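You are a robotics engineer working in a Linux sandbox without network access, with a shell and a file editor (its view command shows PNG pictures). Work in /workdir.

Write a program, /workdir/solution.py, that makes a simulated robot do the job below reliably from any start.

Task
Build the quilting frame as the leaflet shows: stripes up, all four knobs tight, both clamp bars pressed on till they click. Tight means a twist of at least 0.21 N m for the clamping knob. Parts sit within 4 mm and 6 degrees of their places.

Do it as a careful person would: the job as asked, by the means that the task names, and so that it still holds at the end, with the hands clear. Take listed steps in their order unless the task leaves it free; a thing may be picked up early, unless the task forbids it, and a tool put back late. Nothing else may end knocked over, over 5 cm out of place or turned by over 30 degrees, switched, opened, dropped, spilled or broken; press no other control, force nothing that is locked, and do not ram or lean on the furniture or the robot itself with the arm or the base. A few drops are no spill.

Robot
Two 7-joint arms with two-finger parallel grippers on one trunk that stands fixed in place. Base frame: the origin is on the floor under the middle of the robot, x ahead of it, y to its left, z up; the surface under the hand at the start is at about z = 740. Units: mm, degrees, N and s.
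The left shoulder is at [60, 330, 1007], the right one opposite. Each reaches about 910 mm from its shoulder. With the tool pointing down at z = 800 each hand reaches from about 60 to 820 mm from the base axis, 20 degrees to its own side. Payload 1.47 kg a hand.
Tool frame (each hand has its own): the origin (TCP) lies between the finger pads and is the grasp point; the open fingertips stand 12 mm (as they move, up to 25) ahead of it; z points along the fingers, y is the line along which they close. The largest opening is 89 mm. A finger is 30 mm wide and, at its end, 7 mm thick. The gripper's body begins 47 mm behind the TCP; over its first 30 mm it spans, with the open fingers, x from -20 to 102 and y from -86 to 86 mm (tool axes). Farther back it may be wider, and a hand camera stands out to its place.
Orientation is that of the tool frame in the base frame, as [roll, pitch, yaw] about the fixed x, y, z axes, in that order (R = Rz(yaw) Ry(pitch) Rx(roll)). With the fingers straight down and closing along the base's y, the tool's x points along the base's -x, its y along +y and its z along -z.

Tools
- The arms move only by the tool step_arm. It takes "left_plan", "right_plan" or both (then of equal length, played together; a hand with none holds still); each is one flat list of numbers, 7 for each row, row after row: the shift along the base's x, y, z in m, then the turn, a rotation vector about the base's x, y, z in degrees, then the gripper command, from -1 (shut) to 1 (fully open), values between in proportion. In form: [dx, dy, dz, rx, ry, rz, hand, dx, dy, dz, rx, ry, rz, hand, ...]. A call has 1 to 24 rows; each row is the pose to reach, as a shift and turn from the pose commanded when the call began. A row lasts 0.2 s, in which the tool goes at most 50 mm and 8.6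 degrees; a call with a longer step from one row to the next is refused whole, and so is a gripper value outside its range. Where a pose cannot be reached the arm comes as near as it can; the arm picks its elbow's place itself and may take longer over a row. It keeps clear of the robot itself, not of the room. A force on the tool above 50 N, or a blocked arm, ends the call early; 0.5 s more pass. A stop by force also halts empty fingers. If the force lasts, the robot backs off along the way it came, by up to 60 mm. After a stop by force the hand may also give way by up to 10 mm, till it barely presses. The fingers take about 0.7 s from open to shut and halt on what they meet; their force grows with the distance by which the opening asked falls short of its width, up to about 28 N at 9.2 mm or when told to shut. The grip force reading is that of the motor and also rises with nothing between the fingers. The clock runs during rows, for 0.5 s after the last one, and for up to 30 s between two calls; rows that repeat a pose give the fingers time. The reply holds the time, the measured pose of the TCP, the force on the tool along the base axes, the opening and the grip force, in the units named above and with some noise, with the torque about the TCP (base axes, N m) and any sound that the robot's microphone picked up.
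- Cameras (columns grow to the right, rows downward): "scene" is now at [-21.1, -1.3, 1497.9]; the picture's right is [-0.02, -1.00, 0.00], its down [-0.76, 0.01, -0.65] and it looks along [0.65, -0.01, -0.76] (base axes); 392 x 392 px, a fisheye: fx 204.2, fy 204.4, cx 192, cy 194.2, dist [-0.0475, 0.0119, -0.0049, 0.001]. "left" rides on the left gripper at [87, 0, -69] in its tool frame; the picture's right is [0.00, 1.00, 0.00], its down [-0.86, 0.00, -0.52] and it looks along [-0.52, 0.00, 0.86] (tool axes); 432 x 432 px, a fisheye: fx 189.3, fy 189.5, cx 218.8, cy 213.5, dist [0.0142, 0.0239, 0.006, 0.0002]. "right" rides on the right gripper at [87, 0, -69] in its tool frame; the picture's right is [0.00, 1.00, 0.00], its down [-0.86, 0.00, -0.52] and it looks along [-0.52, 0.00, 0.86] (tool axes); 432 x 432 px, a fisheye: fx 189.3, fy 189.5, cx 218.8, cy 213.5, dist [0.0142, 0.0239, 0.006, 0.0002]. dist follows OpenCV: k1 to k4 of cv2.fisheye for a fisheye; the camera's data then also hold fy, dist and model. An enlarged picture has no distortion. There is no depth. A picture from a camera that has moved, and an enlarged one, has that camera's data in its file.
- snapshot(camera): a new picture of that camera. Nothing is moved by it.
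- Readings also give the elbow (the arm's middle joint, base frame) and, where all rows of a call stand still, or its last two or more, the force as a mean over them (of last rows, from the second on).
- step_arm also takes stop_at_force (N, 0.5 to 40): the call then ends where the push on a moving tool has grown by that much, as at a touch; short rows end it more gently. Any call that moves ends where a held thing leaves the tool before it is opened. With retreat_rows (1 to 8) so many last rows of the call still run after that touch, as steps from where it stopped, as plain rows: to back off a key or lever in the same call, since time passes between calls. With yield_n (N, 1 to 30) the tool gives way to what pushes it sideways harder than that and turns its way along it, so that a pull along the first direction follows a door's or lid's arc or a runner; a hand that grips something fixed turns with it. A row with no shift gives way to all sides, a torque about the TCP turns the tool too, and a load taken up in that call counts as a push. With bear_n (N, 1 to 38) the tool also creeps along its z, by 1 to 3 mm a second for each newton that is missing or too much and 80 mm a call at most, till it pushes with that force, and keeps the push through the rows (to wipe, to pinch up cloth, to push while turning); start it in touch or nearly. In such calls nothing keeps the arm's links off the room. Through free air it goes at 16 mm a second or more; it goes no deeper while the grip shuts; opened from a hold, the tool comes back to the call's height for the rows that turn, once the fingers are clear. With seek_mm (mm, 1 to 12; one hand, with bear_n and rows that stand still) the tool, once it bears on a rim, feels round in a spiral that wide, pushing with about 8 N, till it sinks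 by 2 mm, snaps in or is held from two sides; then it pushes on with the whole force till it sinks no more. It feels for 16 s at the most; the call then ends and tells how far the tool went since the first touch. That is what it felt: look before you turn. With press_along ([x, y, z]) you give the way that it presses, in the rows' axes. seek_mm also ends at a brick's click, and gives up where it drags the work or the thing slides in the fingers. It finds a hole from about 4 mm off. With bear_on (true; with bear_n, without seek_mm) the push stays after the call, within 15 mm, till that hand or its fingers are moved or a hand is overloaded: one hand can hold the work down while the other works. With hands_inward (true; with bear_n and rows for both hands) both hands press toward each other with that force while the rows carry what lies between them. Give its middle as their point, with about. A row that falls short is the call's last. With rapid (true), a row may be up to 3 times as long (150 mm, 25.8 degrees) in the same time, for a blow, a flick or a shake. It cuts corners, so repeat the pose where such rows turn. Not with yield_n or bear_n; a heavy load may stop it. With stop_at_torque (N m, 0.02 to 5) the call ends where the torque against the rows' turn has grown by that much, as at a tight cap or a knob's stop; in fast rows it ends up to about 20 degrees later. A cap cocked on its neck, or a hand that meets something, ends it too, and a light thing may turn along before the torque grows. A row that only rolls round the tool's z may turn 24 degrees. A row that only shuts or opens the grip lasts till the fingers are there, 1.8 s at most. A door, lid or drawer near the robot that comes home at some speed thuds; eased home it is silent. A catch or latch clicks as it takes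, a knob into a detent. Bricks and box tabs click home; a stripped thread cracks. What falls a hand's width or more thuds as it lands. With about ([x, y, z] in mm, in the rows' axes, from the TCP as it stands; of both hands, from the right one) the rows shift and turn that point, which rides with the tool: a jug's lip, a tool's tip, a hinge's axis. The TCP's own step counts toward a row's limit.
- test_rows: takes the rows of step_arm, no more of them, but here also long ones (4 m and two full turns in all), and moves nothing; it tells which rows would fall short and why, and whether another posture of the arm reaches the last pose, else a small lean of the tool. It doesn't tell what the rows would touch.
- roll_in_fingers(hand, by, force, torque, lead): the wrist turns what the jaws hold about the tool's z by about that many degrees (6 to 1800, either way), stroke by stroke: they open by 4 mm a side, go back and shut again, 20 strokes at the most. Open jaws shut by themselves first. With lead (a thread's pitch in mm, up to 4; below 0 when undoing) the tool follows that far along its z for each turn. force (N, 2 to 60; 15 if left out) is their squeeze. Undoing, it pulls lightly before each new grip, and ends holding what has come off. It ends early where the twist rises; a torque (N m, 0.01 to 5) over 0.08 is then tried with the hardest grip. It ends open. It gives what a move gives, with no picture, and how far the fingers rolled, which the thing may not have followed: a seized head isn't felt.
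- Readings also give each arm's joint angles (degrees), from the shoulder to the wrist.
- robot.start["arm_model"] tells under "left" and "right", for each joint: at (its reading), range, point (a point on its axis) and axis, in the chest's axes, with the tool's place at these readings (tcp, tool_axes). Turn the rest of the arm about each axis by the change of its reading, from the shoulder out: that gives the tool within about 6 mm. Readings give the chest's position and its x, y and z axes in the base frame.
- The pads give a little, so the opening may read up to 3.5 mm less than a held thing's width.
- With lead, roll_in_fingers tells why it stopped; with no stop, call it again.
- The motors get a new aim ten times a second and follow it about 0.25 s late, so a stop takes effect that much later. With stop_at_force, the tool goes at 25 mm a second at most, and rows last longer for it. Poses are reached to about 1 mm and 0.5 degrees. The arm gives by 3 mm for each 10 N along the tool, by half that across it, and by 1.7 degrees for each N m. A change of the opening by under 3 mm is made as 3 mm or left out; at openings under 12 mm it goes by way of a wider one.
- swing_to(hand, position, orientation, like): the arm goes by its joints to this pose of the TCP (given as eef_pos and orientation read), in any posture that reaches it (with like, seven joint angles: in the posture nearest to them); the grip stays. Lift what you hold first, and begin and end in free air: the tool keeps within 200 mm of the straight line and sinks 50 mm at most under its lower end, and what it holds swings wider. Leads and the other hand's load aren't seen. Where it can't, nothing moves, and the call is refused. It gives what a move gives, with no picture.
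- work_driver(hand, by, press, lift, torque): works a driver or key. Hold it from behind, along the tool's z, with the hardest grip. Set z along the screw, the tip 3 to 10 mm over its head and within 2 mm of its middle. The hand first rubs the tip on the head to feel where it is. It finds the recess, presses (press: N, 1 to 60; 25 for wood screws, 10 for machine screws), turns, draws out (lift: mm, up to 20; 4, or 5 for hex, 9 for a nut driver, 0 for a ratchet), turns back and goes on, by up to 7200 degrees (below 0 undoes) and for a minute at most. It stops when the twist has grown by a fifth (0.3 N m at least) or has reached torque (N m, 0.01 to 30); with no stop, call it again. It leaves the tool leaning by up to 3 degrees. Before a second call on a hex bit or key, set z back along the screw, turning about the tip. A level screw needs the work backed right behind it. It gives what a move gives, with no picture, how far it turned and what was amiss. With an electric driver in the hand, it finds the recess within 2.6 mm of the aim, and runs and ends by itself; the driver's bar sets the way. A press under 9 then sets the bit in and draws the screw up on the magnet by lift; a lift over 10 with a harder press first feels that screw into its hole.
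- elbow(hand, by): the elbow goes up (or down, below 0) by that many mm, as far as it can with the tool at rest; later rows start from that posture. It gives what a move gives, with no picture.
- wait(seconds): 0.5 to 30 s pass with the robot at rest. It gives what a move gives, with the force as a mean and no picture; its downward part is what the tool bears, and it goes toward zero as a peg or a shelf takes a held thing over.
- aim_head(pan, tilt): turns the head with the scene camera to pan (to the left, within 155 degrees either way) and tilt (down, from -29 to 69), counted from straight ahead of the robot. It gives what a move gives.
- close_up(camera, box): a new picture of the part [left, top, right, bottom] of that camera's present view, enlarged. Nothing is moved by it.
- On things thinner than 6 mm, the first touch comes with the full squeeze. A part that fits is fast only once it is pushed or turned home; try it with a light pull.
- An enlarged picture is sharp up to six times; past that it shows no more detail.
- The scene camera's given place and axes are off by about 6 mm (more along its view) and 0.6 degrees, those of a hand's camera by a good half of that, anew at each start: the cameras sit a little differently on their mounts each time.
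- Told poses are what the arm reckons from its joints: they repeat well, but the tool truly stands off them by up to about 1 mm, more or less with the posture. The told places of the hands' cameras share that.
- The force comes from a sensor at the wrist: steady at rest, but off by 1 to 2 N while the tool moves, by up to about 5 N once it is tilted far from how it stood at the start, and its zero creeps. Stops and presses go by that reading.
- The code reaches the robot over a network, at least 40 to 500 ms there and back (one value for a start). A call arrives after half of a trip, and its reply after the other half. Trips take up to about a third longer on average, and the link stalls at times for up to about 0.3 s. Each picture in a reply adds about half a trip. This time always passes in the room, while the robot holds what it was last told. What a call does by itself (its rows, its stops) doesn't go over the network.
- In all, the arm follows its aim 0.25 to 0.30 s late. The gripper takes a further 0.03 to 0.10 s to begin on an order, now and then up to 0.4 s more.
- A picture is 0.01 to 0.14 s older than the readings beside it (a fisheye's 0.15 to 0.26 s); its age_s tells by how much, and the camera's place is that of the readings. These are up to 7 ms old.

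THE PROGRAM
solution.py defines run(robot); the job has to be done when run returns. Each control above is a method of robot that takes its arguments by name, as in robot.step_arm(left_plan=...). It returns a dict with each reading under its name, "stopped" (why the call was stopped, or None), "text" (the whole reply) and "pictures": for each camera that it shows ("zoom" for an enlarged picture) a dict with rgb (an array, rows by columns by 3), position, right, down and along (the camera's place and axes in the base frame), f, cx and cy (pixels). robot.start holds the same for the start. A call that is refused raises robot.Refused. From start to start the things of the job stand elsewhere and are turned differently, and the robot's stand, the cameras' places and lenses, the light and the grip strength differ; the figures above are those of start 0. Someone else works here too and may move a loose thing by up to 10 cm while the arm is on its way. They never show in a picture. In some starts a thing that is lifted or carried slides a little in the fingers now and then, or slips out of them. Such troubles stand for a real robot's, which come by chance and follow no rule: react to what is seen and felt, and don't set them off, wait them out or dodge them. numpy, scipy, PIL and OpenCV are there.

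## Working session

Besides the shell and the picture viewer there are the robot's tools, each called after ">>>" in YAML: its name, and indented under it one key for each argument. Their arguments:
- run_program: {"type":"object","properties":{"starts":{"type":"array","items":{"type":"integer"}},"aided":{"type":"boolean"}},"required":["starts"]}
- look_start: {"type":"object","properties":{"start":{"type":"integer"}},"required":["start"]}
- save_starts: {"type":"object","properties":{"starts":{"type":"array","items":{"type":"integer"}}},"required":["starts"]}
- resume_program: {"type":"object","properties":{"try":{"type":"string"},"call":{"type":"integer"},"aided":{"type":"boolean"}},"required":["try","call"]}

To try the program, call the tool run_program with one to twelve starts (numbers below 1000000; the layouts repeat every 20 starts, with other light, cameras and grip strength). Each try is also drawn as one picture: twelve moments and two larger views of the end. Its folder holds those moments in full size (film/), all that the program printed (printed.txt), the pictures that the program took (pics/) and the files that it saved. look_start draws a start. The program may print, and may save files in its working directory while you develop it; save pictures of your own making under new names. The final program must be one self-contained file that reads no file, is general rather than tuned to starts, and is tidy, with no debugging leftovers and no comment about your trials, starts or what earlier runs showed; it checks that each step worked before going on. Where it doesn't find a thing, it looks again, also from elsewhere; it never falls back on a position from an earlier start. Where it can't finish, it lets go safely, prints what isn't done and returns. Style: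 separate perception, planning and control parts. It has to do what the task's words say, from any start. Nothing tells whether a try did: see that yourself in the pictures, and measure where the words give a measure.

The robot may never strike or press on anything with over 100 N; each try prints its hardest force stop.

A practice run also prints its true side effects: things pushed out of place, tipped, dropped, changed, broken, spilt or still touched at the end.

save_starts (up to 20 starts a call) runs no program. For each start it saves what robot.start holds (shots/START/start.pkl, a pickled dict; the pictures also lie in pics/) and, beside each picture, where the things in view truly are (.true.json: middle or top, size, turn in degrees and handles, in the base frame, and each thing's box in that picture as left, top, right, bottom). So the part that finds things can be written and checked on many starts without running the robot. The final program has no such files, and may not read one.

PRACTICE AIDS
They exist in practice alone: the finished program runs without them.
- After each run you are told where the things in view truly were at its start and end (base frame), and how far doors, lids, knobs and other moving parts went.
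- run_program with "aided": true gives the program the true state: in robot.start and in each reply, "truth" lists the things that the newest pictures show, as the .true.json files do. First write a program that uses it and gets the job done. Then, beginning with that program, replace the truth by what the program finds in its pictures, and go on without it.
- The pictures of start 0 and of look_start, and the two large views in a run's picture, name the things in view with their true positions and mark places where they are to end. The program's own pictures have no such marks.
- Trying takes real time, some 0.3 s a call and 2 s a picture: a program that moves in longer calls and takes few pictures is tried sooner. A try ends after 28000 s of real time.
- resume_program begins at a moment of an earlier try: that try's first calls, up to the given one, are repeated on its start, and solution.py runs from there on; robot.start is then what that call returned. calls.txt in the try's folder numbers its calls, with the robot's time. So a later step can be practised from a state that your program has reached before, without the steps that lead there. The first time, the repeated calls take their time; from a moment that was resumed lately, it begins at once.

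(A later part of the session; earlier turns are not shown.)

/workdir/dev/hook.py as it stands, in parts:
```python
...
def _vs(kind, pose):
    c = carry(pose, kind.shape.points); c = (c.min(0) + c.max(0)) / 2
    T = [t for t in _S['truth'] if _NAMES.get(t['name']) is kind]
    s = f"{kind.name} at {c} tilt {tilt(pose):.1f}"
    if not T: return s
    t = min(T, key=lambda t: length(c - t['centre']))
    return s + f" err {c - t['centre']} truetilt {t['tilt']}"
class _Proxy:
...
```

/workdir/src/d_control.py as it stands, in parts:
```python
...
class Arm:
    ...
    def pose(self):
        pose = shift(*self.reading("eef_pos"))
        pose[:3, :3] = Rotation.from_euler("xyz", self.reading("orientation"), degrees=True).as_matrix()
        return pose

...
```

```bash
cd /workdir && awk -F'[# ]' '$2>=333 && $2<=470' runs/015_start0/trace.txt | cut -c1-200 | sed 's/truetilt/tt/' | head -120
```

```text
#340 t429 pin_down 0.91 knob at [308.6  66.4 757.9] tilt 2.1 err [ 0.6 -0.6  1.9] tt 0 
#340 t429 fit_resting knob at [308.1  66.3 756.6] tilt 0.0 err [ 0.1 -0.7  0.6] tt 0 
#344 t436 fit_resting knob at [308.   66.4 756.6] tilt 0.0 err [-0.  -0.6  0.6] tt 0 
#345 t439     {'stop_at_force': 4} [308.2, 66.1, 779.2] F [-0.5, -0.3, -0.6] T [0.06, -0.06, 0.03] op 46.8 
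#346 t440 grip 0 -> 30.8 at [308.2  66.1 779.3] lean 0 j7 4.9 
#348 t442 fit_held 0.97 moved [-1.1  0.7 -0. ] [ 0.  -0.2 -0. ] knob at [306.5  66.9 786.7] tilt 0.2 err [-0.5 -0.1  0.7] tt 0 
#349 t442 choose_release cost 0 lean 0 slot True at [400.  -62.9 884.1] open 49 
#352 t448 fit_frame 0.90 moved [ 1.3  0.8 -0.1] base at [ 474.7 -178.1  759. ] tilt 0.0 err [ 1.7 -0.1  0. ] tt 0 
#352 t448 sight_seat [-0.2  0.1 -0.1 -0.  -0.   0. ] 
#353 t448 fit_held 0.97 moved [-0.1 -0.5 -0. ] [ 0.1 -0.2  0. ] knob at [350.5 -59.1 892.9] tilt 0.2 err [ 0.5 -1.1 -0.1] tt 0 
#356 t454     {'stop_at_force': 4} [401.5, -62.5, 891.9] F [-0.6, -0.5, -0.2] T [0.08, -0.11, 0.02] op 30.8 stopped in row 9 (left hand): FORCE; the commanded pose now lies on the row's line, as far a
#357 t454 fit_held 0.98 moved [0.4 0.1 0. ] [ 0.  -0.4 -0. ] knob at [401.9 -63.6 869.3] tilt 0.6 err [ 0.9 -0.6  0.3] tt 0 
#357 t454 rise 7.8 
#358 t460     {'stop_at_torque': 0.2} [401.8, -63.8, 890.9] F [-2.2, -0.1, -1.0] T [0.08, 0.09, 0.06] op 30.8 
#359 t464     {'stop_at_torque': 0.2} [401.1, -62.8, 890.8] F [-0.3, 0.3, -0.6] T [0.07, -0.08, 0.03] op 30.8 
#359 t464 roll 309 twist 0.03 j7 -135.2 
#359 t464 insert True (0, 0) 
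#360 t465 grip 49 -> 48.8 at [401.2 -62.9 890.8] lean 1 j7 -135.1 
#362 t469 roll -295 twist 0.03 j7 136.4 
#363 t470 grip 0 -> 30.5 at [402.1 -63.1 883.7] lean 0 j7 136.4 
#364 t474     {'stop_at_torque': 0.15} [402.5, -63.0, 882.4] F [-0.7, 0.0, -0.5] T [0.05, -0.09, 0.04] op 30.5 
#364 t474 roll 296 twist 0.04 j7 -136.2 
#365 t475 grip 44 -> 44.0 at [402.7 -63.  883.5] lean 0 j7 -136.1 
#367 t480 roll -296 twist 0.01 j7 136.5 
#368 t482 grip 0 -> 30.0 at [401.9 -63.4 883.7] lean 0 j7 136.4 
#369 t486     {'stop_at_torque': 0.15} [402.2, -63.2, 882.6] F [-0.5, 0.5, -0.9] T [0.04, -0.04, 0.03] op 30.0 
#369 t486 roll 296 twist 0.03 j7 -136.5 
#370 t487 grip 44 -> 44.0 at [402.2 -63.5 883.7] lean 0 j7 -136.4 
#372 t492 roll -296 twist 0.01 j7 136.7 
#373 t493 grip 0 -> 30.0 at [402.1 -63.3 883.8] lean 0 j7 136.5 
#374 t497     {'stop_at_torque': 0.15} [402.2, -63.0, 882.7] F [-0.7, -0.1, -0.8] T [0.02, -0.1, 0.04] op 30.0 
#374 t497 roll 296 twist 0.04 j7 -136.4 
#375 t498 grip 44 -> 44.0 at [402.2 -63.  882.8] lean 0 j7 -136.4 
#377 t503 roll -296 twist 0.01 j7 136.9 
#378 t504 grip 0 -> 30.5 at [402.  -63.5 884.2] lean 0 j7 136.8 
#379 t508     {'stop_at_torque': 0.15} [402.1, -63.2, 883.1] F [-0.8, 0.0, -0.3] T [0.06, -0.07, 0.04] op 30.5 
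#379 t508 roll 297 twist 0.04 j7 -136.9 
#380 t509 grip 44 -> 44.5 at [402.2 -63.2 883.1] lean 0 j7 -136.9 
#382 t514 roll -297 twist 0.01 j7 137.4 
#383 t515 grip 0 -> 30.8 at [401.4 -63.4 884.6] lean 0 j7 137.1 
#384 t519     {'stop_at_torque': 0.15} [401.7, -63.3, 883.1] F [-0.3, -0.1, -0.4] T [0.07, -0.05, 0.02] op 30.8 
#384 t519 roll 297 twist 0.02 j7 -137.1 
#385 t520 grip 44 -> 43.5 at [401.6 -63.3 883.2] lean 0 j7 -137.0 
#387 t525 roll -297 twist 0.01 j7 137.6 
#388 t526 grip 0 -> 30.8 at [401.8 -63.7 884. ] lean 0 j7 137.6 
#389 t530     {'stop_at_torque': 0.15} [402.4, -63.1, 882.7] F [-1.1, -0.4, -0.3] T [0.1, -0.09, 0.02] op 30.8 
#389 t530 roll 298 twist 0.02 j7 -137.6 
#390 t531 grip 44 -> 44.0 at [402.4 -63.1 882.8] lean 0 j7 -137.6 
#392 t536 roll -298 twist 0.00 j7 137.4 
#393 t537 grip 0 -> 30.8 at [402.1 -63.1 884.3] lean 0 j7 137.2 
#394 t539     {'stop_at_torque': 0.15} [402.4, -62.8, 884.0] F [-1.1, -0.6, -0.5] T [0.05, -0.05, -0.07] op 30.5 stopped in row 6 (left hand): the torque grew by the amount asked; the commanded pose i
#394 t539 roll 297 twist -0.07 j7 67.4 
#395 t540 roll 4 twist 0.14 j7 63.9 
#396 t541 roll 4 twist 0.19 j7 60.3 
#397 t542 roll 4 twist 0.22 j7 56.7 
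#398 t542 roll 4 twist 0.26 j7 53.2 
#399 t543 roll 4 twist 0.33 j7 49.6 
#400 t544 roll 4 twist 0.38 j7 46.7 
#401 t545 roll 4 twist 0.44 j7 43.0 
#402 t546 grip 44 -> 44.0 at [402.2 -62.9 883.9] lean 0 j7 42.5 
#404 t548 fit_frame 0.88 moved [-3.1  0.3 -0.6] base at [ 471.6 -177.8  759. ] tilt 0.0 err [-1.4  0.2  0. ] tt 0 
#404 t548 rise 1.3 
#404 t548 sits True 
#404 t548 >>> Fitted knob 1 of 4.
#404 t548 next_task ===== right knob [ 290.5 -225.5  754.7] -> [ -72. -115.] 
#413 t562 pin_down 0.96 knob at [ 292.4 -228.2  757.6] tilt 1.6 err [ 0.4 -1.2  1.6] tt 0 
#413 t562 fit_resting knob at [ 292.3 -228.   756.6] tilt 0.0 err [ 0.3 -1.   0.6] tt 0 
#417 t569 fit_resting knob at [ 292.3 -228.2  756.7] tilt 0.0 err [ 0.3 -1.2  0.7] tt 0 
#418 t572     {'stop_at_force': 4} [292.7, -228.0, 779.1] F [0.4, -0.4, -0.3] T [0.05, 0.07, 0.01] op 47.2 
#419 t573 grip 0 -> 30.8 at [ 292.6 -228.   779. ] lean 0 j7 -22.6 
#421 t575 fit_held 0.94 moved [-0.5  1.8 -0.1] [-0.  -0.5 -0. ] knob at [ 293.3 -229.7  786.4] tilt 0.5 err [ 0.3 -1.7  0.4] tt 0 
#422 t575 choose_release cost 0 lean 0 slot True at [ 397.3 -293.6  883.8] open 49 
#425 t581 fit_frame 0.85 moved [2.9 0.  0.8] base at [ 474.5 -177.8  759. ] tilt 0.0 err [1.5 0.2 0. ] tt 0 
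#425 t581 sight_seat [-0.3 -0.1 -0.1 -0.   0.   0. ] 
#426 t581 fit_held 0.94 moved [-0.  -1.4 -0. ] [-0.3 -0.3  0. ] knob at [ 372.  -336.   893.4] tilt 0.4 err [ 2.  -0.   0.4] tt 1 
#429 t586     {'stop_at_force': 4} [402.7, -293.2, 891.4] F [0.3, -0.3, 0.2] T [0.02, 0.07, 0.01] op 30.8 stopped in row 8 (right hand): FORCE; the commanded pose now lies on the row's line, as far al
#430 t586 fit_held 0.95 moved [-0.6 -0.4 -0.1] [-0.1 -0.1  0. ] knob at [ 403.7 -293.8  869.2] tilt 0.4 err [ 1.7 -0.8  0.2] tt 1 
#430 t586 rise 7.7 
#431 t592     {'stop_at_torque': 0.2} [402.9, -293.7, 890.7] F [-1.4, 2.8, 0.1] T [-0.18, 0.27, 0.04] op 30.8 
#432 t595     {'stop_at_torque': 0.2} [402.3, -293.9, 890.4] F [0.5, 2.9, -0.6] T [0.03, 0.1, 0.03] op 30.8 
#432 t595 roll 290 twist 0.03 j7 145.0 
#432 t595 insert True (0, 0) 
#433 t596 grip 49 -> 48.8 at [ 402.3 -294.9  890.3] lean 1 j7 145.5 
#435 t601 roll -304 twist 0.01 j7 -145.1 
#436 t603 grip 0 -> 30.5 at [ 402.9 -293.2  883.7] lean 0 j7 -145.1 
#437 t608     {'stop_at_torque': 0.15} [402.7, -292.9, 882.6] F [-0.1, 0.5, -0.4] T [0.02, 0.13, 0.01] op 30.5 
#437 t608 roll 305 twist 0.01 j7 144.6 
#438 t609 grip 44 -> 44.0 at [ 403.1 -293.1  882.8] lean 0 j7 144.5 
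#440 t613 roll -304 twist 0.00 j7 -144.4 
#441 t614 grip 0 -> 29.5 at [ 403.4 -292.9  884.2] lean 0 j7 -144.4 
#442 t618     {'stop_at_torque': 0.15} [403.1, -292.9, 882.6] F [-1.8, 1.3, 0.5] T [0.03, 0.35, 0.03] op 29.5 
#442 t618 roll 304 twist 0.03 j7 145.0 
#443 t620 grip 44 -> 44.0 at [ 403.2 -293.7  883.1] lean 0 j7 145.5 
#445 t624 roll -306 twist 0.00 j7 -145.5 
#446 t626 grip 0 -> 30.5 at [ 403.2 -293.4  883.5] lean 0 j7 -145.4 
#447 t631     {'stop_at_torque': 0.15} [402.9, -292.8, 882.3] F [-1.0, 0.5, 0.1] T [-0.02, 0.25, 0.0] op 30.5 
#447 t631 roll 305 twist 0.00 j7 145.1 
#448 t632 grip 44 -> 44.0 at [ 403.9 -293.8  882.7] lean 0 j7 144.9 
#450 t637 roll -304 twist 0.00 j7 -144.2 
#451 t638 grip 0 -> 30.8 at [ 403.7 -292.8  884.2] lean 0 j7 -144.2 
#452 t642     {'stop_at_torque': 0.15} [403.9, -292.8, 882.9] F [-0.9, 0.5, -0.5] T [-0.04, 0.24, 0.01] op 30.5 
#452 t642 roll 304 twist 0.01 j7 144.9 
#453 t643 grip 44 -> 43.2 at [ 403.8 -292.7  882.9] lean 0 j7 144.8 
#455 t648 roll -305 twist -0.00 j7 -145.2 
#456 t649 grip 0 -> 30.8 at [ 403.  -293.3  884. ] lean 0 j7 -145.2 
#457 t653     {'stop_at_torque': 0.15} [403.2, -293.1, 883.0] F [-0.1, 0.6, -0.3] T [0.01, 0.12, 0.02] op 30.8 
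#457 t653 roll 305 twist 0.02 j7 144.9 
#458 t654 grip 44 -> 43.5 at [ 403.5 -293.2  883.4] lean 0 j7 144.8 
#460 t659 roll -305 twist -0.00 j7 -144.8 
#461 t660 grip 0 -> 30.8 at [ 403.3 -293.7  884.1] lean 0 j7 -144.6 
#462 t665     {'stop_at_torque': 0.15} [403.7, -292.7, 882.8] F [-0.4, 2.3, -0.3] T [-0.01, 0.06, 0.05] op 30.8 
#462 t665 roll 305 twist 0.05 j7 145.2 
#463 t666 grip 44 -> 44.0 at [ 403.3 -293.7  883. ] lean 0 j7 145.1 
#465 t671 roll -305 twist 0.00 j7 -145.2 
#466 t672 grip 0 -> 30.8 at [ 403.2 -293.5  883.7] lean 0 j7 -145.1 
#467 t674     {'stop_at_torque': 0.15} [402.3, -294.0, 883.5] F [-0.7, 1.2, -0.3] T [-0.02, 0.09, -0.25] op 30.0 stopped in row 4 (right hand): the torque grew by the amount asked; the commanded pose 
#467 t674 roll 305 twist -0.25 j7 -106.6 
#468 t675 roll 4 twist 0.33 j7 -103.8 
#469 t676 roll 4 twist 0.39 j7 -100.1 
#470 t676 roll 4 twist 0.44 j7 -96.3 
```

```bash
cd /workdir && cat > tr.sh <<'E'
#!/bin/bash
# tr.sh RUN from to : trace without the routine lines
awk -F'[# ]' -v a=${2:-0} -v b=${3:-99999} '$2>=a && $2<=b' runs/$1/trace.txt | grep -vE "roll -?(2[6-9][0-9]|3[0-9][0-9]) twist -?0\.0|stop_at_torque': 0.15.*op [0-9.]+ $|grip 44 -> 4[345]|grip 0 -> (29|30|31)\.. at \[.* 88[2-5]\.|sight_seat \[" | sed -E "s/truetilt/tt/; s/stopped in row ([0-9]+) \((left|right) hand\): /STOP\1 /; s/; the commanded pose.*//; s/\{'stop_at_force': ([0-9.]+)\}/feel\1/; s/\{'stop_at_torque': ([0-9.]+)\}/tq\1/; s/ +/ /g" | cut -c1-${4:-170}
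E
chmod +x tr.sh; ./tr.sh 015_start0 520 800 | grep -v "roll 4 "
```

```text
#533 t792 tq0.15 [545.7, -293.3, 883.9] F [-0.2, -0.3, 0.1] T [-0.02, 0.1, -0.29] op 30.0 STOP6 the torque grew by the amount asked
#533 t792 roll 300 twist -0.29 j7 -60.3 
#538 t797 fit_frame 0.93 moved [-0.6 -1.4 0.1] base at [ 473.4 -180.1 759. ] tilt 0.0 err [ 0.4 -2.1 0. ] tt 0 
#538 t797 rise 2.1 
#538 t797 sits True 
#538 t797 >>> Fitted knob 3 of 4.
#538 t797 next_task ===== right knob [300.1 66.9 737.3] -> [ 72. 115.] 
#544 t805 pin_down 0.00 knob at [286.4 70.5 725.3] tilt 75.5 err [-114.6 133.5 -135.7] tt 0 
#544 t805 >>> Setback: a knob is not where it was.
#551 t820 search knob 0.00@[ 476.8 -159. 729.7] 
#554 t825 search knob 0.28@[ 290.6 -186.1 858.1] 0.00@[430.3 -96.1 795.9] 0.00@[401.8 -81.1 809.4] 
#557 t830 search knob 
#560 t834 search knob 0.57@[690.7 -93.7 853.2] 0.00@[698. -61.2 776.7] 0.00@[722.4 -53. 763.4] 
#561 t834 test: left hand would fall short: row 20, 21, 22, 23, 24 (row 20: joint 7 at its end (1 is at the shoulder); short by 1.0 mm and 56.0 degrees; another posture o
#562 t834 test: left hand would fall short: row 17, 18, 19, 20, 21 (row 17: joint 7 at its end (1 is at the shoulder); short by 5.0 mm and 10.0 degrees; another posture o
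#567 t843 search knob 0.73@[ 254.7 -298.5 756.3] 0.52@[ 260.5 -292. 781.3] 0.04@[ 447.1 -363.1 755.2] 0.00@[ 437.5 -350.6 777. ] 
#573 t850 pin_down 0.95 knob at [ 254.3 -300.6 755.7] tilt 91.1 err [ 0.3 -1.6 0.7] tt 90 
#573 t850 fit_resting knob at [ 254.3 -300.6 755.6] tilt 91.1 err [ 0.3 -1.6 0.6] tt 90 
#573 t850 next_task ===== left knob [ 254.6 -300.4 755.7] -> [ 72. 115.] 
#581 t864 pin_down 0.91 knob at [ 254.8 -298.7 756.2] tilt 91.0 err [0.8 0.3 1.2] tt 90 
#581 t864 fit_resting knob at [ 254.7 -298.7 756.2] tilt 91.0 err [0.7 0.3 1.2] tt 90 
#582 t864 test: left hand would fall short: row 6, 7, 8, 9, 10, 11, 12, 13, 14, 15, 16, 17, 18, 19, 20, 21 (row 6: the arm would meet the other arm; short by 4.0 mm and 1
#583 t864 test: left hand would fall short: row 6, 7, 8, 9, 10, 11, 12, 13, 14, 15, 16, 17, 18, 19, 20, 21 (row 6: the arm would meet the other arm; short by 4.0 mm and 1
#584 t864 test: left hand would fall short: row 6, 7, 8, 9, 10, 11, 12, 13, 14, 15, 16, 17, 18, 19, 20, 21, 22, 23, 24 (row 6: the arm would meet the other arm; short by 
#585 t864 test: left hand would fall short: row 6, 7, 8, 9, 10, 11, 12, 13, 14, 15, 16, 17, 18, 19, 20, 21, 22 (row 6: the arm would meet the other arm; short by 2.0 mm a
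#586 t864 test: left hand would fall short: row 6, 7, 8, 9, 10, 11, 12, 13, 14, 15, 16, 17, 18, 19, 20, 21 (row 6: the arm would meet the other arm; short by 4.0 mm and 1
#587 t864 test: left hand would fall short: row 6, 7, 8, 9, 10, 11, 12, 13, 14, 15, 16, 17, 18, 19, 20, 21 (row 6: the arm would meet the other arm; short by 4.0 mm and 1
#588 t864 test: left hand would fall short: row 6, 7, 8, 9, 10, 11, 12, 13, 14, 15, 16, 17, 18, 19, 20, 21, 22, 23, 24 (row 6: the arm would meet the other arm; short by 
#589 t864 test: left hand would fall short: row 6, 7, 8, 9, 10, 11, 12, 13, 14, 15, 16, 17, 18, 19, 20, 21, 22 (row 6: the arm would meet the other arm; short by 2.0 mm a
#590 t864 test: left hand would fall short: row 8, 9, 10, 11, 12, 13, 14, 15, 16, 17, 18, 19, 20, 21, 22, 23, 24 (row 8: the arm would meet the other arm; short by 2.0 mm
#591 t864 test: left hand would fall short: row 8, 9, 10, 11, 12, 13, 14, 15, 16, 17, 18, 19, 20, 21, 22, 23, 24 (row 8: the arm would meet the other arm; short by 3.0 mm
#592 t864 test: left hand would fall short: row 3, 4, 5, 6, 7, 8, 9, 10, 11, 12, 13, 14, 15, 16 (row 3: the arm would meet the other arm; short by 8.0 mm and 9.0 degrees;
#593 t864 test: left hand would fall short: row 3, 4, 5, 6, 7, 8, 9, 10, 11, 12, 13, 14 (row 3: the arm would meet the other arm; short by 8.0 mm and 9.0 degrees; another
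#594 t864 test: left hand would fall short: row 3, 4, 5, 6, 7, 8, 9, 10, 11, 12 (row 3: the arm would meet the other arm; short by 6.0 mm and 6.0 degrees; another posture
#595 t864 test: left hand would fall short: row 3, 4, 5, 6, 7, 8, 9, 10, 11, 12, 13, 14 (row 3: the arm would meet the other arm; short by 6.0 mm and 6.0 degrees; another
#596 t864 test: left hand would fall short: row 19, 20, 21, 22, 23, 24 (row 19: the arm would meet the other arm; short by 5.0 mm and 7.0 degrees; another posture of the 
#601 t877 fit_resting knob at [ 254.5 -298.9 756.9] tilt 91.1 err [0.5 0.1 1.9] tt 90 
#602 t880 feel4 [247.0, -299.3, 777.2] F [-2.0, -0.4, -0.5] T [0.08, -0.3, 0.01] op 47.2 
#603 t881 grip 0 -> 30.0 at [ 247. -299.4 777.3] lean 15 j7 108.1 
#605 t883 fit_held 0.98 moved [-0.1 0.5 0. ] [ 0. 0.4 -0.2] knob at [ 254.4 -299.6 786.9] tilt 91.5 err [ 0.4 -0.6 1.9] tt 90 
#606 t883 test: left hand would fall short: row 13, 14, 15, 16, 17, 18, 19, 20, 21, 22 (row 13: the arm would meet the other arm; short by 4.0 mm and 6.0 degrees; no clea
#607 t883 test: left hand would fall short: row 19, 20, 21, 22, 23, 24 (row 19: the arm would meet the robot's body; short by 2.0 mm and 64.0 degrees; another posture of 
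#608 t883 choose_release cost 65 lean 37 slot False at [ 297.2 -113.1 780.9] open 48 
#612 t891 fit_held 0.98 moved [-0.2 0.5 -0. ] [-0. 0.4 -0. ] knob at [ 304.1 -101.8 779.6] tilt 40.3 err [0.1 1.2 2.6] tt 39 
#613 t894 feel2.5 [297.6, -113.2, 780.5] F [-2.3, 1.3, -0.1] T [-0.08, -0.32, -0.24] op 30.0 STOP10 FORCE
#614 t895 grip 48 -> 48.0 at [ 297.6 -113.2 780.5] lean 37 j7 -18.3 
#615 t897 next_task ===== right knob [ 303.1 -103.1 762. ] -> [ 72. 115.] 
#623 t909 pin_down 0.90 knob at [ 300.4 -109.8 757.6] tilt 4.1 err [ 0.4 -0.8 1.6] tt 0 
#623 t909 fit_resting knob at [ 300.4 -110. 756.5] tilt 0.0 err [ 0.4 -1. 0.5] tt 0 
#627 t914 fit_resting knob at [ 300.5 -110.2 756.6] tilt 0.0 err [ 0.5 -1.2 0.6] tt 0 
#628 t917 feel4 [300.2, -110.1, 779.0] F [0.7, -0.2, 0.0] T [0.02, 0.11, 0.01] op 47.2 
#629 t918 grip 0 -> 30.0 at [ 300.3 -110. 779.1] lean 0 j7 -17.5 
#631 t920 fit_held 0.98 moved [-0. 1.6 -0. ] [-0. -0.7 0. ] knob at [ 301.6 -110.9 787.5] tilt 0.7 err [ 0.6 -1.9 0.5] tt 0 
#632 t920 choose_release cost 0 lean 1 slot True at [544.6 -66.3 884. ] open 48 
#635 t926 fit_frame 0.87 moved [0.9 0.6 0.5] base at [ 474.3 -179.5 759. ] tilt 0.0 err [ 1.3 -1.5 0. ] tt 0 
#636 t926 fit_held 0.99 moved [-0. -2. -0.] [-0. -0.2 0. ] knob at [ 533.6 -115.3 893.9] tilt 0.3 err [ 1.6 -0.3 -0.1] tt 1 
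#639 t932 feel4 [545.4, -63.1, 891.1] F [0.5, -0.4, 0.2] T [0.04, 0.08, 0.0] op 30.0 STOP9 FORCE
#640 t932 fit_held 0.99 moved [-0.5 0.1 -0.1] [-0. -1.1 0. ] knob at [545.6 -63.5 868.7] tilt 1.2 err [ 1.6 -0.5 -0.3] tt 1 
#640 t932 rise 7.2 
#641 t938 tq0.2 [543.9, -62.4, 890.5] F [-2.8, -0.7, 0.6] T [-0.02, 0.1, 0.02] op 30.0 
#642 t941 tq0.2 [544.5, -62.5, 890.5] F [-0.2, -0.4, -0.6] T [0.06, 0.28, 0.03] op 30.0 
#642 t941 insert True (0, 0) 
#643 t943 grip 48 -> 48.5 at [545.2 -63. 889.8] lean 2 j7 139.0 
#677 t1017 tq0.15 [545.7, -62.7, 883.9] F [1.4, -0.3, 0.1] T [0.04, 0.12, -0.14] op 30.8 STOP4 the torque grew by the amount asked
#677 t1017 roll 298 twist -0.14 j7 -72.2 
#689 t1028 fit_frame 0.87 moved [-1.1 0.2 -1. ] base at [ 473.2 -179.3 759. ] tilt 0.0 err [-0.8 -1.3 0. ] tt 0 
#689 t1028 rise 1.2 
#689 t1028 sits True 
#689 t1028 >>> Fitted knob 4 of 4.
#689 t1028 next_task ===== right clamp bar [ 542.4 -566.8 758.8] -> [72. 0.] 
#695 t1035 pin_down 0.99 clamp bar at [ 541.3 -564.8 764.2] tilt 12.1 err [ 1.3 -1.8 4.2] tt 12 
#695 t1035 fit_resting clamp bar at [ 541.3 -564.8 764.2] tilt 12.1 err [ 1.3 -1.8 4.2] tt 12 
#700 t1039 fit_resting clamp bar at [ 541.4 -564.7 764. ] tilt 12.0 err [ 1.4 -1.7 4. ] tt 12 
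#701 t1042 feel4 [545.3, -563.6, 785.1] F [1.0, -0.3, -0.1] T [0.04, 0.15, -0.02] op 38.0 
#702 t1044 grip 0 -> 20.0 at [ 545.4 -563.6 785.1] lean 12 j7 -48.9 
#705 t1046 fit_held 1.00 moved [-0. 1.5 0. ] [ 0.1 0.1 -0. ] clamp bar at [ 541.2 -566.5 794.4] tilt 11.9 err [ 1.2 -1.5 3.4] tt 12 
#706 t1046 choose_release cost 0 lean 0 slot True at [ 543.7 -179.8 879.7] open 38 
#710 t1052 fit_frame 0.91 moved [ 1.2 -0.2 0.5] base at [ 474.4 -179.5 759. ] tilt 0.0 err [ 0.4 -1.5 0. ] tt 0 
#712 t1052 fit_held 1.00 moved [-1. -0.7 0. ] [ 0.1 -0.7 0. ] clamp bar at [ 494.8 -180.5 884.7] tilt 0.3 err [ 0.8 -0.5 0.7] tt 2 
#715 t1059 feel4 [545.3, -178.6, 882.8] F [-0.3, -0.3, 0.5] T [0.01, 0.02, 0.02] op 20.0 STOP8 FORCE
#717 t1059 fit_held 1.00 moved [-0.2 0.6 0. ] [0.1 0.4 0. ] clamp bar at [ 546.8 -179.3 858.2] tilt 0.4 err [ 0.8 -1.3 0.2] tt 2 
#717 t1059 rise 3.7 
#717 t1059 insert True (0, 0) 
#718 t1061 grip 38 -> 38.0 at [ 545.4 -178.5 882.9] lean 1 j7 -82.3 
#718 t1061 rise 3.7 
#722 t1067 feel4 [546.8, -178.4, 890.5] F [0.4, -0.4, 0.3] T [0.04, 0.07, 0.0] op 0.0 STOP9 FORCE
#723 t1070 {'bear_n': 36} [549.7, -178.3, 889.1] F [-10.7, -3.9, 36.7] T [-0.08, 0.48, 0.02] op 0.0 heard: snap
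#724 t1071 rise 3.7 
#726 t1074 grip 50.0 -> 50.0 at [ 542.6 -179.4 916.1] lean 1 j7 -79.1 
#728 t1074 fit_frame 0.93 moved [-0. -0.3 -0. ] base at [ 474.4 -179.8 759. ] tilt 0.0 err [ 0.4 -1.8 0. ] tt 0 
#728 t1074 rise 2.4 
#728 t1074 sits True 
#728 t1074 >>> Fitted clamp bar 1 of 2.
#728 t1074 next_task ===== left clamp bar [550.4 212.9 756. ] -> [-72. 0.] 
#736 t1088 pin_down 0.83 clamp bar at [546.7 208.7 762.6] tilt 10.6 err [ 0.7 -0.3 3.6] tt 11 
#736 t1088 fit_resting clamp bar at [546.7 208.6 762.5] tilt 10.4 err [ 0.7 -0.4 3.5] tt 11 
#741 t1092 fit_resting clamp bar at [546.3 208.4 762.6] tilt 10.6 err [ 0.3 -0.6 3.6] tt 11 
#742 t1096 feel4 [549.9, 208.7, 784.1] F [-0.5, 0.4, -0.8] T [-0.03, -0.06, 0.03] op 38.0 
#743 t1097 grip 0 -> 20.0 at [549.9 208.8 784.2] lean 10 j7 34.3 
#746 t1099 fit_held 1.00 moved [-0. 0.1 0. ] [ 0.1 0.1 -0. ] clamp bar at [546.4 207.5 792.9] tilt 10.4 err [ 0.4 -0.5 2.9] tt 11 
#747 t1099 choose_release cost 0 lean 0 slot True at [ 402.6 -179.8 879.9] open 38 
#752 t1107 fit_frame 0.86 moved [-0.3 2.5 -0.5] base at [ 474.2 -177.3 759. ] tilt 0.0 err [0.2 0.7 0. ] tt 0 
#754 t1107 fit_held 1.00 moved [ 0.7 0.5 -0. ] [ 0.1 -0.5 0.1] clamp bar at [ 352. -180.6 885. ] tilt 0.4 err [-0. 0.4 -0. ] tt 1 
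#757 t1114 feel4 [402.4, -176.1, 882.1] F [-1.1, -0.1, -0.6] T [0.03, -0.05, 0.04] op 20.0 STOP9 FORCE
#759 t1114 fit_held 1.00 moved [-0.3 0.2 -0. ] [ 0.1 -0.1 -0.1] clamp bar at [ 401.3 -176.9 857.3] tilt 0.2 err [-0.7 0.1 0.3] tt 1 
#759 t1114 rise 2.4 
#759 t1114 insert True (0, 0) 
#760 t1116 grip 38 -> 38.0 at [ 402.3 -176.2 882.1] lean 1 j7 -17.4 
#760 t1116 rise 2.4 
#764 t1121 feel4 [402.3, -176.8, 891.2] F [-0.7, 0.0, -0.1] T [0.06, -0.1, 0.02] op 0.0 STOP7 FORCE
#765 t1124 {'bear_n': 36} [401.8, -177.2, 889.7] F [-8.3, 14.6, 34.9] T [0.6, 0.05, 0.04] op 0.0 heard: snap
#766 t1125 rise 2.4 
#768 t1128 grip 50.0 -> 50.0 at [ 402.4 -176.4 911. ] lean 0 j7 -18.9 
#770 t1128 fit_frame 0.96 moved [-0.2 0.1 0.1] base at [ 473.9 -177.2 759. ] tilt 0.0 err [-0.1 0.8 0. ] tt 0 
#770 t1128 rise 0.8 
#770 t1128 sits True 
#770 t1128 >>> Fitted clamp bar 2 of 2.
#773 t1136 >>> The quilting frame is built.
```

```bash
cd /workdir && ./tr.sh 015_start3 255 800 150 | grep -vE "roll 4 |fit_resting|fit_held (0.9|1.0)|rise|sits True|fit_frame 0.[89]|choose_release cost [0-9] |feel4 .* op (38|4[0-9])...$|insert True|pin_down 0.9|test:.*other arm"
```

```text
#257 t388 fit_frame 0.79 moved [-0.4 0. -0.2] base at [569.9 13.6 759. ] tilt 0.0 err [-0.1 -0.4 0. ] tt 0 
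#257 t388 >>> Fitted long rail 1 of 2.
#257 t388 next_task ===== left long rail [515.2 323.6 754.1] -> [72. 0.] 
#274 t416 grip 0 -> 26.0 at [516. 322.4 775.4] lean 0 j7 36.0 
#287 t433 feel4 [642.2, 16.7, 884.4] F [0.1, 0.7, -0.1] T [-0.09, 0.02, -0.01] op 26.0 
#290 t437 feel6 [642.4, 16.7, 868.4] F [-0.7, 1.1, 3.5] T [-0.02, -0.03, 0.0] op 26.0 
#294 t440 >>> Fitted long rail 2 of 2.
#294 t440 next_task ===== left knob [404.2 115.1 752.8] -> [-72. 115.] 
#306 t461 grip 0 -> 30.8 at [405. 115.6 778.9] lean 0 j7 -56.4 
#309 t463 test: left hand would fall short: row 17, 18, 19, 20, 21 (row 17: joint 7 at its end (1 is at the shoulder); short by 3.0 mm and 56.0 degree
#310 t463 test: left hand would fall short: row 18, 19, 20, 21, 22, 23, 24 (row 18: joint 7 at its end (1 is at the shoulder); short by 1.0 mm and 56.
#311 t463 test: left hand would fall short: row 19, 20, 21, 22, 23, 24 (row 19: joint 7 at its end (1 is at the shoulder); short by 1.0 mm and 57.0 de
#312 t463 test: left hand would fall short: row 20, 21, 22, 23, 24 (row 20: joint 7 at its end (1 is at the shoulder); short by 1.0 mm and 57.0 degree
#313 t463 choose_release cost 22 lean 0 slot False at [402.9 -91.4 780.2] open 49 
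#317 t474 feel2.5 [403.0, -91.9, 778.6] F [0.0, 0.5, 1.0] T [-0.07, -0.03, -0.01] op 30.8 STOP10 FORCE
#318 t475 grip 49 -> 48.8 at [403. -91.9 778.6] lean 0 j7 22.1 
#319 t477 next_task ===== right knob [401.7 -90.8 756.4] -> [ -72. -115.] 
#333 t503 grip 0 -> 30.8 at [402. -92.8 779.6] lean 0 j7 86.9 
#336 t505 test: right hand would fall short: row 20, 21 (row 20: joint 7 at its end (1 is at the shoulder); short by 1.0 mm and 17.0 degrees; another 
#337 t505 test: right hand would fall short: row 21, 22, 23, 24 (row 21: joint 7 at its end (1 is at the shoulder); short by 2.0 mm and 17.0 degrees; 
#346 t522 feel4 [502.0, -103.2, 891.8] F [0.5, -0.2, 0.2] T [0.09, -0.03, -0.02] op 30.8 STOP8 FORCE
#348 t528 tq0.2 [500.2, -102.5, 891.1] F [0.0, 0.0, -0.4] T [0.03, 0.0, 0.0] op 30.8 
#349 t531 tq0.2 [501.3, -102.1, 890.9] F [-1.1, -0.1, 0.7] T [0.1, 0.14, 0.0] op 30.8 
#350 t532 grip 49 -> 48.8 at [ 501.4 -102.1 890.8] lean 1 j7 158.5 
#384 t613 tq0.15 [500.9, -103.6, 884.4] F [-0.2, -1.5, 0.3] T [0.06, 0.0, -0.31] op 29.9 STOP3 the torque grew by the amount asked
#384 t613 roll 315 twist -0.31 j7 -142.1 
#389 t618 >>> Fitted knob 1 of 4.
#389 t618 next_task ===== left knob [386. 58.6 755.1] -> [-72. 115.] 
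#403 t645 grip 0 -> 30.4 at [389.1 59.5 778.8] lean 0 j7 -24.5 
#414 t662 feel4 [494.2, 126.7, 891.4] F [0.1, 0.3, 0.6] T [-0.05, -0.01, -0.01] op 30.4 STOP8 FORCE
#416 t668 tq0.2 [495.8, 126.7, 890.7] F [-2.8, -0.1, 1.0] T [-0.14, 0.23, 0.01] op 30.4 
#417 t672 tq0.2 [495.0, 126.7, 890.4] F [0.1, 1.8, 0.0] T [0.09, 0.05, 0.0] op 30.4 
#418 t673 grip 48 -> 48.5 at [495. 126.4 890.6] lean 1 j7 -157.0 
#447 t745 tq0.15 [495.3, 127.6, 882.6] F [-0.6, 0.2, 0.7] T [-0.16, 0.01, -0.18] op 30.4 STOP16 the torque grew by the amount asked
#447 t745 roll 314 twist -0.18 j7 -151.8 
#454 t756 tq0.15 [494.9, 127.3, 883.9] F [0.3, 0.4, 0.4] T [-0.1, 0.03, -0.2] op 30.4 STOP2 the torque grew by the amount asked
#454 t756 roll 316 twist -0.20 j7 154.5 
#462 t765 >>> Fitted knob 2 of 4.
#462 t765 next_task ===== left knob [389.3 220.2 750.1] -> [ 72. 115.] 
#463 t765 test: left hand would fall short: row 21, 22, 23, 24 (row 21: joint 2, 7 at its end (1 is at the shoulder); short by 1.0 mm and 73.0 degrees
#464 t765 test: left hand would fall short: row 13, 14, 15, 16, 17, 18, 19, 20, 21, 22, 23, 24 (row 13: joint 7 at its end (1 is at the shoulder); sho
#465 t765 test: left hand would fall short: row 21, 22, 23, 24 (row 21: the arm would meet the robot's body; short by 1.0 mm and 87.0 degrees; another
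#466 t765 test: left hand would fall short: row 12, 13, 14, 15, 16, 17, 18, 19, 20, 21, 22, 23, 24 (row 12: joint 2, 7 at its end (1 is at the shoulde
#467 t765 test: left hand would fall short: row 21, 22, 23, 24 (row 21: joint 2, 7 at its end (1 is at the shoulder); short by 2.0 mm and 74.0 degrees
#468 t765 test: left hand would fall short: row 13, 14, 15, 16, 17, 18, 19, 20, 21, 22, 23, 24 (row 13: joint 2, 7 at its end (1 is at the shoulder); 
#469 t765 test: left hand would fall short: row 21, 22, 23, 24 (row 21: the arm would meet the robot's body; short by 1.0 mm and 99.0 degrees; another
#470 t765 test: left hand would fall short: row 12, 13, 14, 15, 16, 17, 18, 19, 20, 21, 22, 23, 24 (row 12: joint 2, 7 at its end (1 is at the shoulde
#471 t765 test: left hand would fall short: row 21, 22, 23, 24 (row 21: joint 7 at its end (1 is at the shoulder); short by 1.0 mm and 74.0 degrees; a
#472 t765 test: left hand would fall short: row 13, 14, 15, 16, 17, 18, 19, 20, 21, 22, 23, 24 (row 13: joint 7 at its end (1 is at the shoulder); sho
#473 t765 test: left hand would fall short: row 21, 22, 23, 24 (row 21: joint 2, 7 at its end (1 is at the shoulder); short by 2.0 mm and 74.0 degrees
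#474 t765 test: left hand would fall short: row 13, 14, 15, 16, 17, 18, 19, 20, 21, 22, 23, 24 (row 13: joint 2, 7 at its end (1 is at the shoulder); 
#484 t784 >>> Setback: a knob is not where it was just seen.
#485 t786 next_task ===== left knob [382.4 4.9 753.4] -> [ 72. 115.] 
#491 t792 pin_down 0.89 knob at [382.8 6.4 756.8] tilt 3.0 err [-1.2 0.4 0.8] tt 0 
#497 t803 grip 0 -> 30.4 at [383.3 6.2 779.5] lean 0 j7 31.9 
#508 t820 feel4 [638.2, 131.3, 892.1] F [-0.1, -0.1, 1.1] T [-0.04, 0.01, -0.02] op 30.4 STOP9 FORCE
#510 t827 tq0.2 [639.3, 132.9, 891.3] F [-3.0, 0.8, 0.0] T [0.03, 0.21, 0.01] op 29.9 
#511 t831 tq0.2 [639.2, 131.7, 890.9] F [-0.1, 1.8, 0.4] T [0.11, -0.04, 0.0] op 29.9 
#512 t832 grip 48 -> 48.5 at [639.2 131.2 891. ] lean 1 j7 -144.2 
#541 t906 tq0.15 [638.7, 132.4, 883.4] F [-1.0, -2.2, 0.8] T [-0.01, -0.04, -0.12] op 29.9 STOP16 the torque grew by the amount asked
#541 t906 roll 306 twist -0.12 j7 -125.3 
#554 t924 tq0.15 [639.7, 132.5, 883.6] F [-0.6, 0.7, 0.3] T [0.01, -0.06, -0.19] op 29.9 STOP2 the torque grew by the amount asked
#554 t924 roll 307 twist -0.19 j7 144.5 
#559 t929 >>> Fitted knob 3 of 4.
#559 t929 next_task ===== right knob [391.8 216.5 756.5] -> [ 72. -115.] 
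#574 t959 grip 0 -> 30.8 at [416. 165.5 778.6] lean 0 j7 59.3 
#585 t975 feel4 [644.8, -100.1, 891.2] F [0.3, -0.5, 0.1] T [0.05, -0.04, -0.02] op 30.8 STOP8 FORCE
#587 t982 tq0.2 [641.3, -97.2, 890.6] F [1.8, 0.8, -0.9] T [0.22, -0.16, 0.01] op 30.8 
#588 t985 tq0.2 [644.5, -97.2, 890.4] F [0.1, -0.7, -0.5] T [-0.02, -0.25, 0.0] op 30.8 
#589 t986 grip 49 -> 48.8 at [644.1 -97. 890.4] lean 2 j7 143.7 
#623 t1068 tq0.15 [644.3, -100.1, 884.1] F [1.2, -0.1, 0.6] T [0.01, -0.05, -0.13] op 29.9 STOP5 the torque grew by the amount asked
#623 t1068 roll 300 twist -0.13 j7 -72.3 
#634 t1080 >>> Fitted knob 4 of 4.
#634 t1080 next_task ===== right clamp bar [ 480.8 -419.3 755.1] -> [-72. 0.] 
#640 t1089 pin_down 0.76 clamp bar at [ 482.8 -420.6 750.7] tilt 89.1 err [-1.2 -2.6 0.7] tt 90 
#645 t1098 feel4 [488.5, -423.8, 769.8] F [0.0, -0.6, -0.4] T [0.07, 0.01, -0.05] op 29.9 
#646 t1100 grip 0 -> 12.1 at [ 488.6 -423.7 769.8] lean 15 j7 11.8 
#650 t1101 choose_release cost 61 lean 60 slot False at [ 391.3 -178. 778.4] open 22 
#654 t1110 fit_held 0.88 moved [-0.6 -0.7 -0.1] [ 0.3 0.2 -0.2] clamp bar at [ 403.1 -191.3 785.1] tilt 30.1 err [ 0.1 -2.3 4.1] tt 30 
#655 t1114 feel2.5 [391.2, -178.3, 776.5] F [-0.7, 0.5, 1.4] T [0.01, 0.13, -0.1] op 12.1 
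#656 t1115 grip 22 -> 21.6 at [ 391.2 -178.4 777. ] lean 61 j7 52.9 
#657 t1117 next_task ===== right clamp bar [ 403.2 -191.4 766.7] -> [-72. 0.] 
#669 t1135 feel4 [400.1, -185.2, 779.1] F [-0.1, -0.5, -0.2] T [0.07, -0.01, -0.01] op 29.9 
#670 t1137 grip 0 -> 12.1 at [ 400. -185.3 779.1] lean 15 j7 -79.9 
#674 t1139 choose_release cost 59 lean 60 slot False at [ 392.1 -178.1 779.9] open 22 
#679 t1150 feel2.5 [392.2, -177.4, 778.7] F [-0.2, 0.5, 1.7] T [0.07, 0.06, -0.07] op 12.1 STOP10 FORCE
#680 t1152 grip 22 -> 21.9 at [ 392.1 -177.4 778.6] lean 60 j7 74.8 
#681 t1154 next_task ===== right clamp bar [ 404.2 -191. 769.1] -> [-72. 0.] 
#694 t1172 grip 0 -> 20.1 at [ 384.3 -180.8 779.3] lean 17 j7 -26.6 
#707 t1191 feel4 [499.0, 13.1, 884.4] F [-0.1, -0.7, 0.7] T [0.04, -0.05, -0.04] op 20.1 STOP8 FORCE
#710 t1194 grip 38 -> 38.1 at [499. 13.1 884.5] lean 4 j7 -42.8 
#714 t1201 feel4 [499.1, 12.1, 890.7] F [0.2, -0.6, 0.5] T [0.06, 0.04, -0.02] op 0.0 STOP8 FORCE
#715 t1204 {'bear_n': 36} [499.3, 12.7, 889.2] F [-13.8, -11.6, 35.8] T [-0.23, 0.38, -0.07] op 0.0 heard: snap
#718 t1209 grip 50.0 -> 50.0 at [498.3 11.5 913.6] lean 0 j7 -46.8 
#720 t1209 >>> Fitted clamp bar 1 of 2.
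#720 t1209 next_task ===== left clamp bar [559.6 421.5 758.3] -> [72. 0.] 
#729 t1226 pin_down 0.82 clamp bar at [560.1 419. 758.6] tilt 7.0 err [ 0.1 -0. 2.6] tt 7 
#736 t1237 grip 0 -> 20.4 at [562.4 420.1 781.3] lean 7 j7 62.4 
#750 t1257 feel4 [641.0, 16.6, 883.6] F [-0.3, -0.3, 0.6] T [-0.07, 0.04, -0.01] op 20.1 STOP8 FORCE
#753 t1260 grip 38 -> 38.1 at [641.9 16.5 883.6] lean 0 j7 -35.7 
#757 t1266 feel4 [640.9, 16.1, 890.8] F [-0.2, 0.3, 0.9] T [-0.06, -0.01, -0.01] op 0.0 STOP10 FORCE
#758 t1270 {'bear_n': 36} [641.3, 15.8, 889.3] F [-9.8, 9.4, 35.8] T [0.28, 0.28, -0.05] op 0.0 heard: snap
#761 t1274 grip 50.0 -> 50.3 at [640.1 16.8 911.7] lean 0 j7 -36.3 
#763 t1274 >>> Fitted clamp bar 2 of 2.
#764 t1278 {} [641.9, 19.2, 949.0] F [0.2, 0.6, 0.6] T [-0.1, 0.01, -0.01] op 50.3 left hand out of reach, approached as far as the arm can: row 3 (ro
#765 t1278 test: left hand would fall short: row 1, 2, 3, 4, 5, 6 (row 1: joint 1 at its end (1 is at the shoulder); short by 14.0 mm and 0.0 degrees;
#766 t1278 test: left hand would fall short: row 1, 2, 3, 4, 5, 14, 15 (row 1: joint 1 at its end (1 is at the shoulder); short by 14.0 mm and 0.0 deg
#767 t1278 test: left hand would fall short: row 1, 2, 3, 4, 5, 6 (row 1: joint 1 at its end (1 is at the shoulder); short by 14.0 mm and 0.0 degrees;
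#768 t1278 test: left hand would fall short: row 1, 2, 3, 4, 5, 15, 16 (row 1: joint 1 at its end (1 is at the shoulder); short by 14.0 mm and 0.0 deg
#769 t1278 test: left hand would fall short: row 1, 2, 3, 4, 5, 6 (row 1: joint 1 at its end (1 is at the shoulder); short by 14.0 mm and 0.0 degrees;
#770 t1278 test: left hand would fall short: row 1, 2, 3, 4, 13 (row 1: joint 1 at its end (1 is at the shoulder); short by 14.0 mm and 0.0 degrees; a
#771 t1278 test: left hand would fall short: row 1, 2, 3, 4, 5, 6 (row 1: joint 1 at its end (1 is at the shoulder); short by 14.0 mm and 0.0 degrees;
#772 t1278 test: left hand would fall short: row 1, 2, 3, 4, 5, 14, 15 (row 1: joint 1 at its end (1 is at the shoulder); short by 14.0 mm and 0.0 deg
#773 t1278 test: left hand would fall short: row 1, 2, 3, 4, 5, 6 (row 1: joint 1 at its end (1 is at the shoulder); short by 14.0 mm and 0.0 degrees;
#774 t1278 test: left hand would fall short: row 1, 2, 3, 4, 5, 15, 16 (row 1: joint 1 at its end (1 is at the shoulder); short by 14.0 mm and 0.0 deg
#775 t1278 test: left hand would fall short: row 1, 2, 3, 4, 5, 6 (row 1: joint 1 at its end (1 is at the shoulder); short by 14.0 mm and 0.0 degrees;
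#776 t1278 test: left hand would fall short: row 1, 2, 3, 4, 5, 13, 14 (row 1: joint 1 at its end (1 is at the shoulder); short by 14.0 mm and 0.0 deg
#777 t1278 test: left hand would fall short: row 1, 2, 3, 4, 5, 6 (row 1: joint 1 at its end (1 is at the shoulder); short by 14.0 mm and 0.0 degrees;
#778 t1278 test: left hand would fall short: row 1, 2, 3, 4, 5, 14, 15 (row 1: joint 1 at its end (1 is at the shoulder); short by 14.0 mm and 0.0 deg
#779 t1278 test: left hand would fall short: row 1, 2, 3, 4, 5, 6 (row 1: joint 1 at its end (1 is at the shoulder); short by 14.0 mm and 0.0 degrees;
#780 t1278 test: left hand would fall short: row 1, 2, 3, 4, 5, 15, 16 (row 1: joint 1 at its end (1 is at the shoulder); short by 14.0 mm and 0.0 deg
#781 t1278 test: left hand would fall short: row 1, 2, 3, 4, 5, 6 (row 1: joint 1 at its end (1 is at the shoulder); short by 14.0 mm and 0.0 degrees;
#782 t1278 test: left hand would fall short: row 1, 2, 3, 4, 5, 13 (row 1: joint 1 at its end (1 is at the shoulder); short by 14.0 mm and 0.0 degrees
#783 t1278 test: left hand would fall short: row 1, 2, 3, 4, 5, 6 (row 1: joint 1 at its end (1 is at the shoulder); short by 14.0 mm and 0.0 degrees;
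#784 t1278 test: left hand would fall short: row 1, 2, 3, 4, 5, 14, 15 (row 1: joint 1 at its end (1 is at the shoulder); short by 14.0 mm and 0.0 deg
#785 t1278 test: left hand would fall short: row 1, 2, 3, 4, 5, 6 (row 1: joint 1 at its end (1 is at the shoulder); short by 14.0 mm and 0.0 degrees;
#786 t1278 test: left hand would fall short: row 1, 2, 3, 4, 5, 15, 16 (row 1: joint 1 at its end (1 is at the shoulder); short by 14.0 mm and 0.0 deg
#787 t1278 test: left hand would fall short: row 1, 2, 3, 4, 5, 6 (row 1: joint 1 at its end (1 is at the shoulder); short by 14.0 mm and 0.0 degrees;
#788 t1278 test: left hand would fall short: row 1, 2, 3, 4, 5, 13, 14 (row 1: joint 1 at its end (1 is at the shoulder); short by 14.0 mm and 0.0 deg
#788 t1278 >>> The left arm is not parked: the left arm can't get out of the way.
#788 t1278 >>> The quilting frame is built.
```

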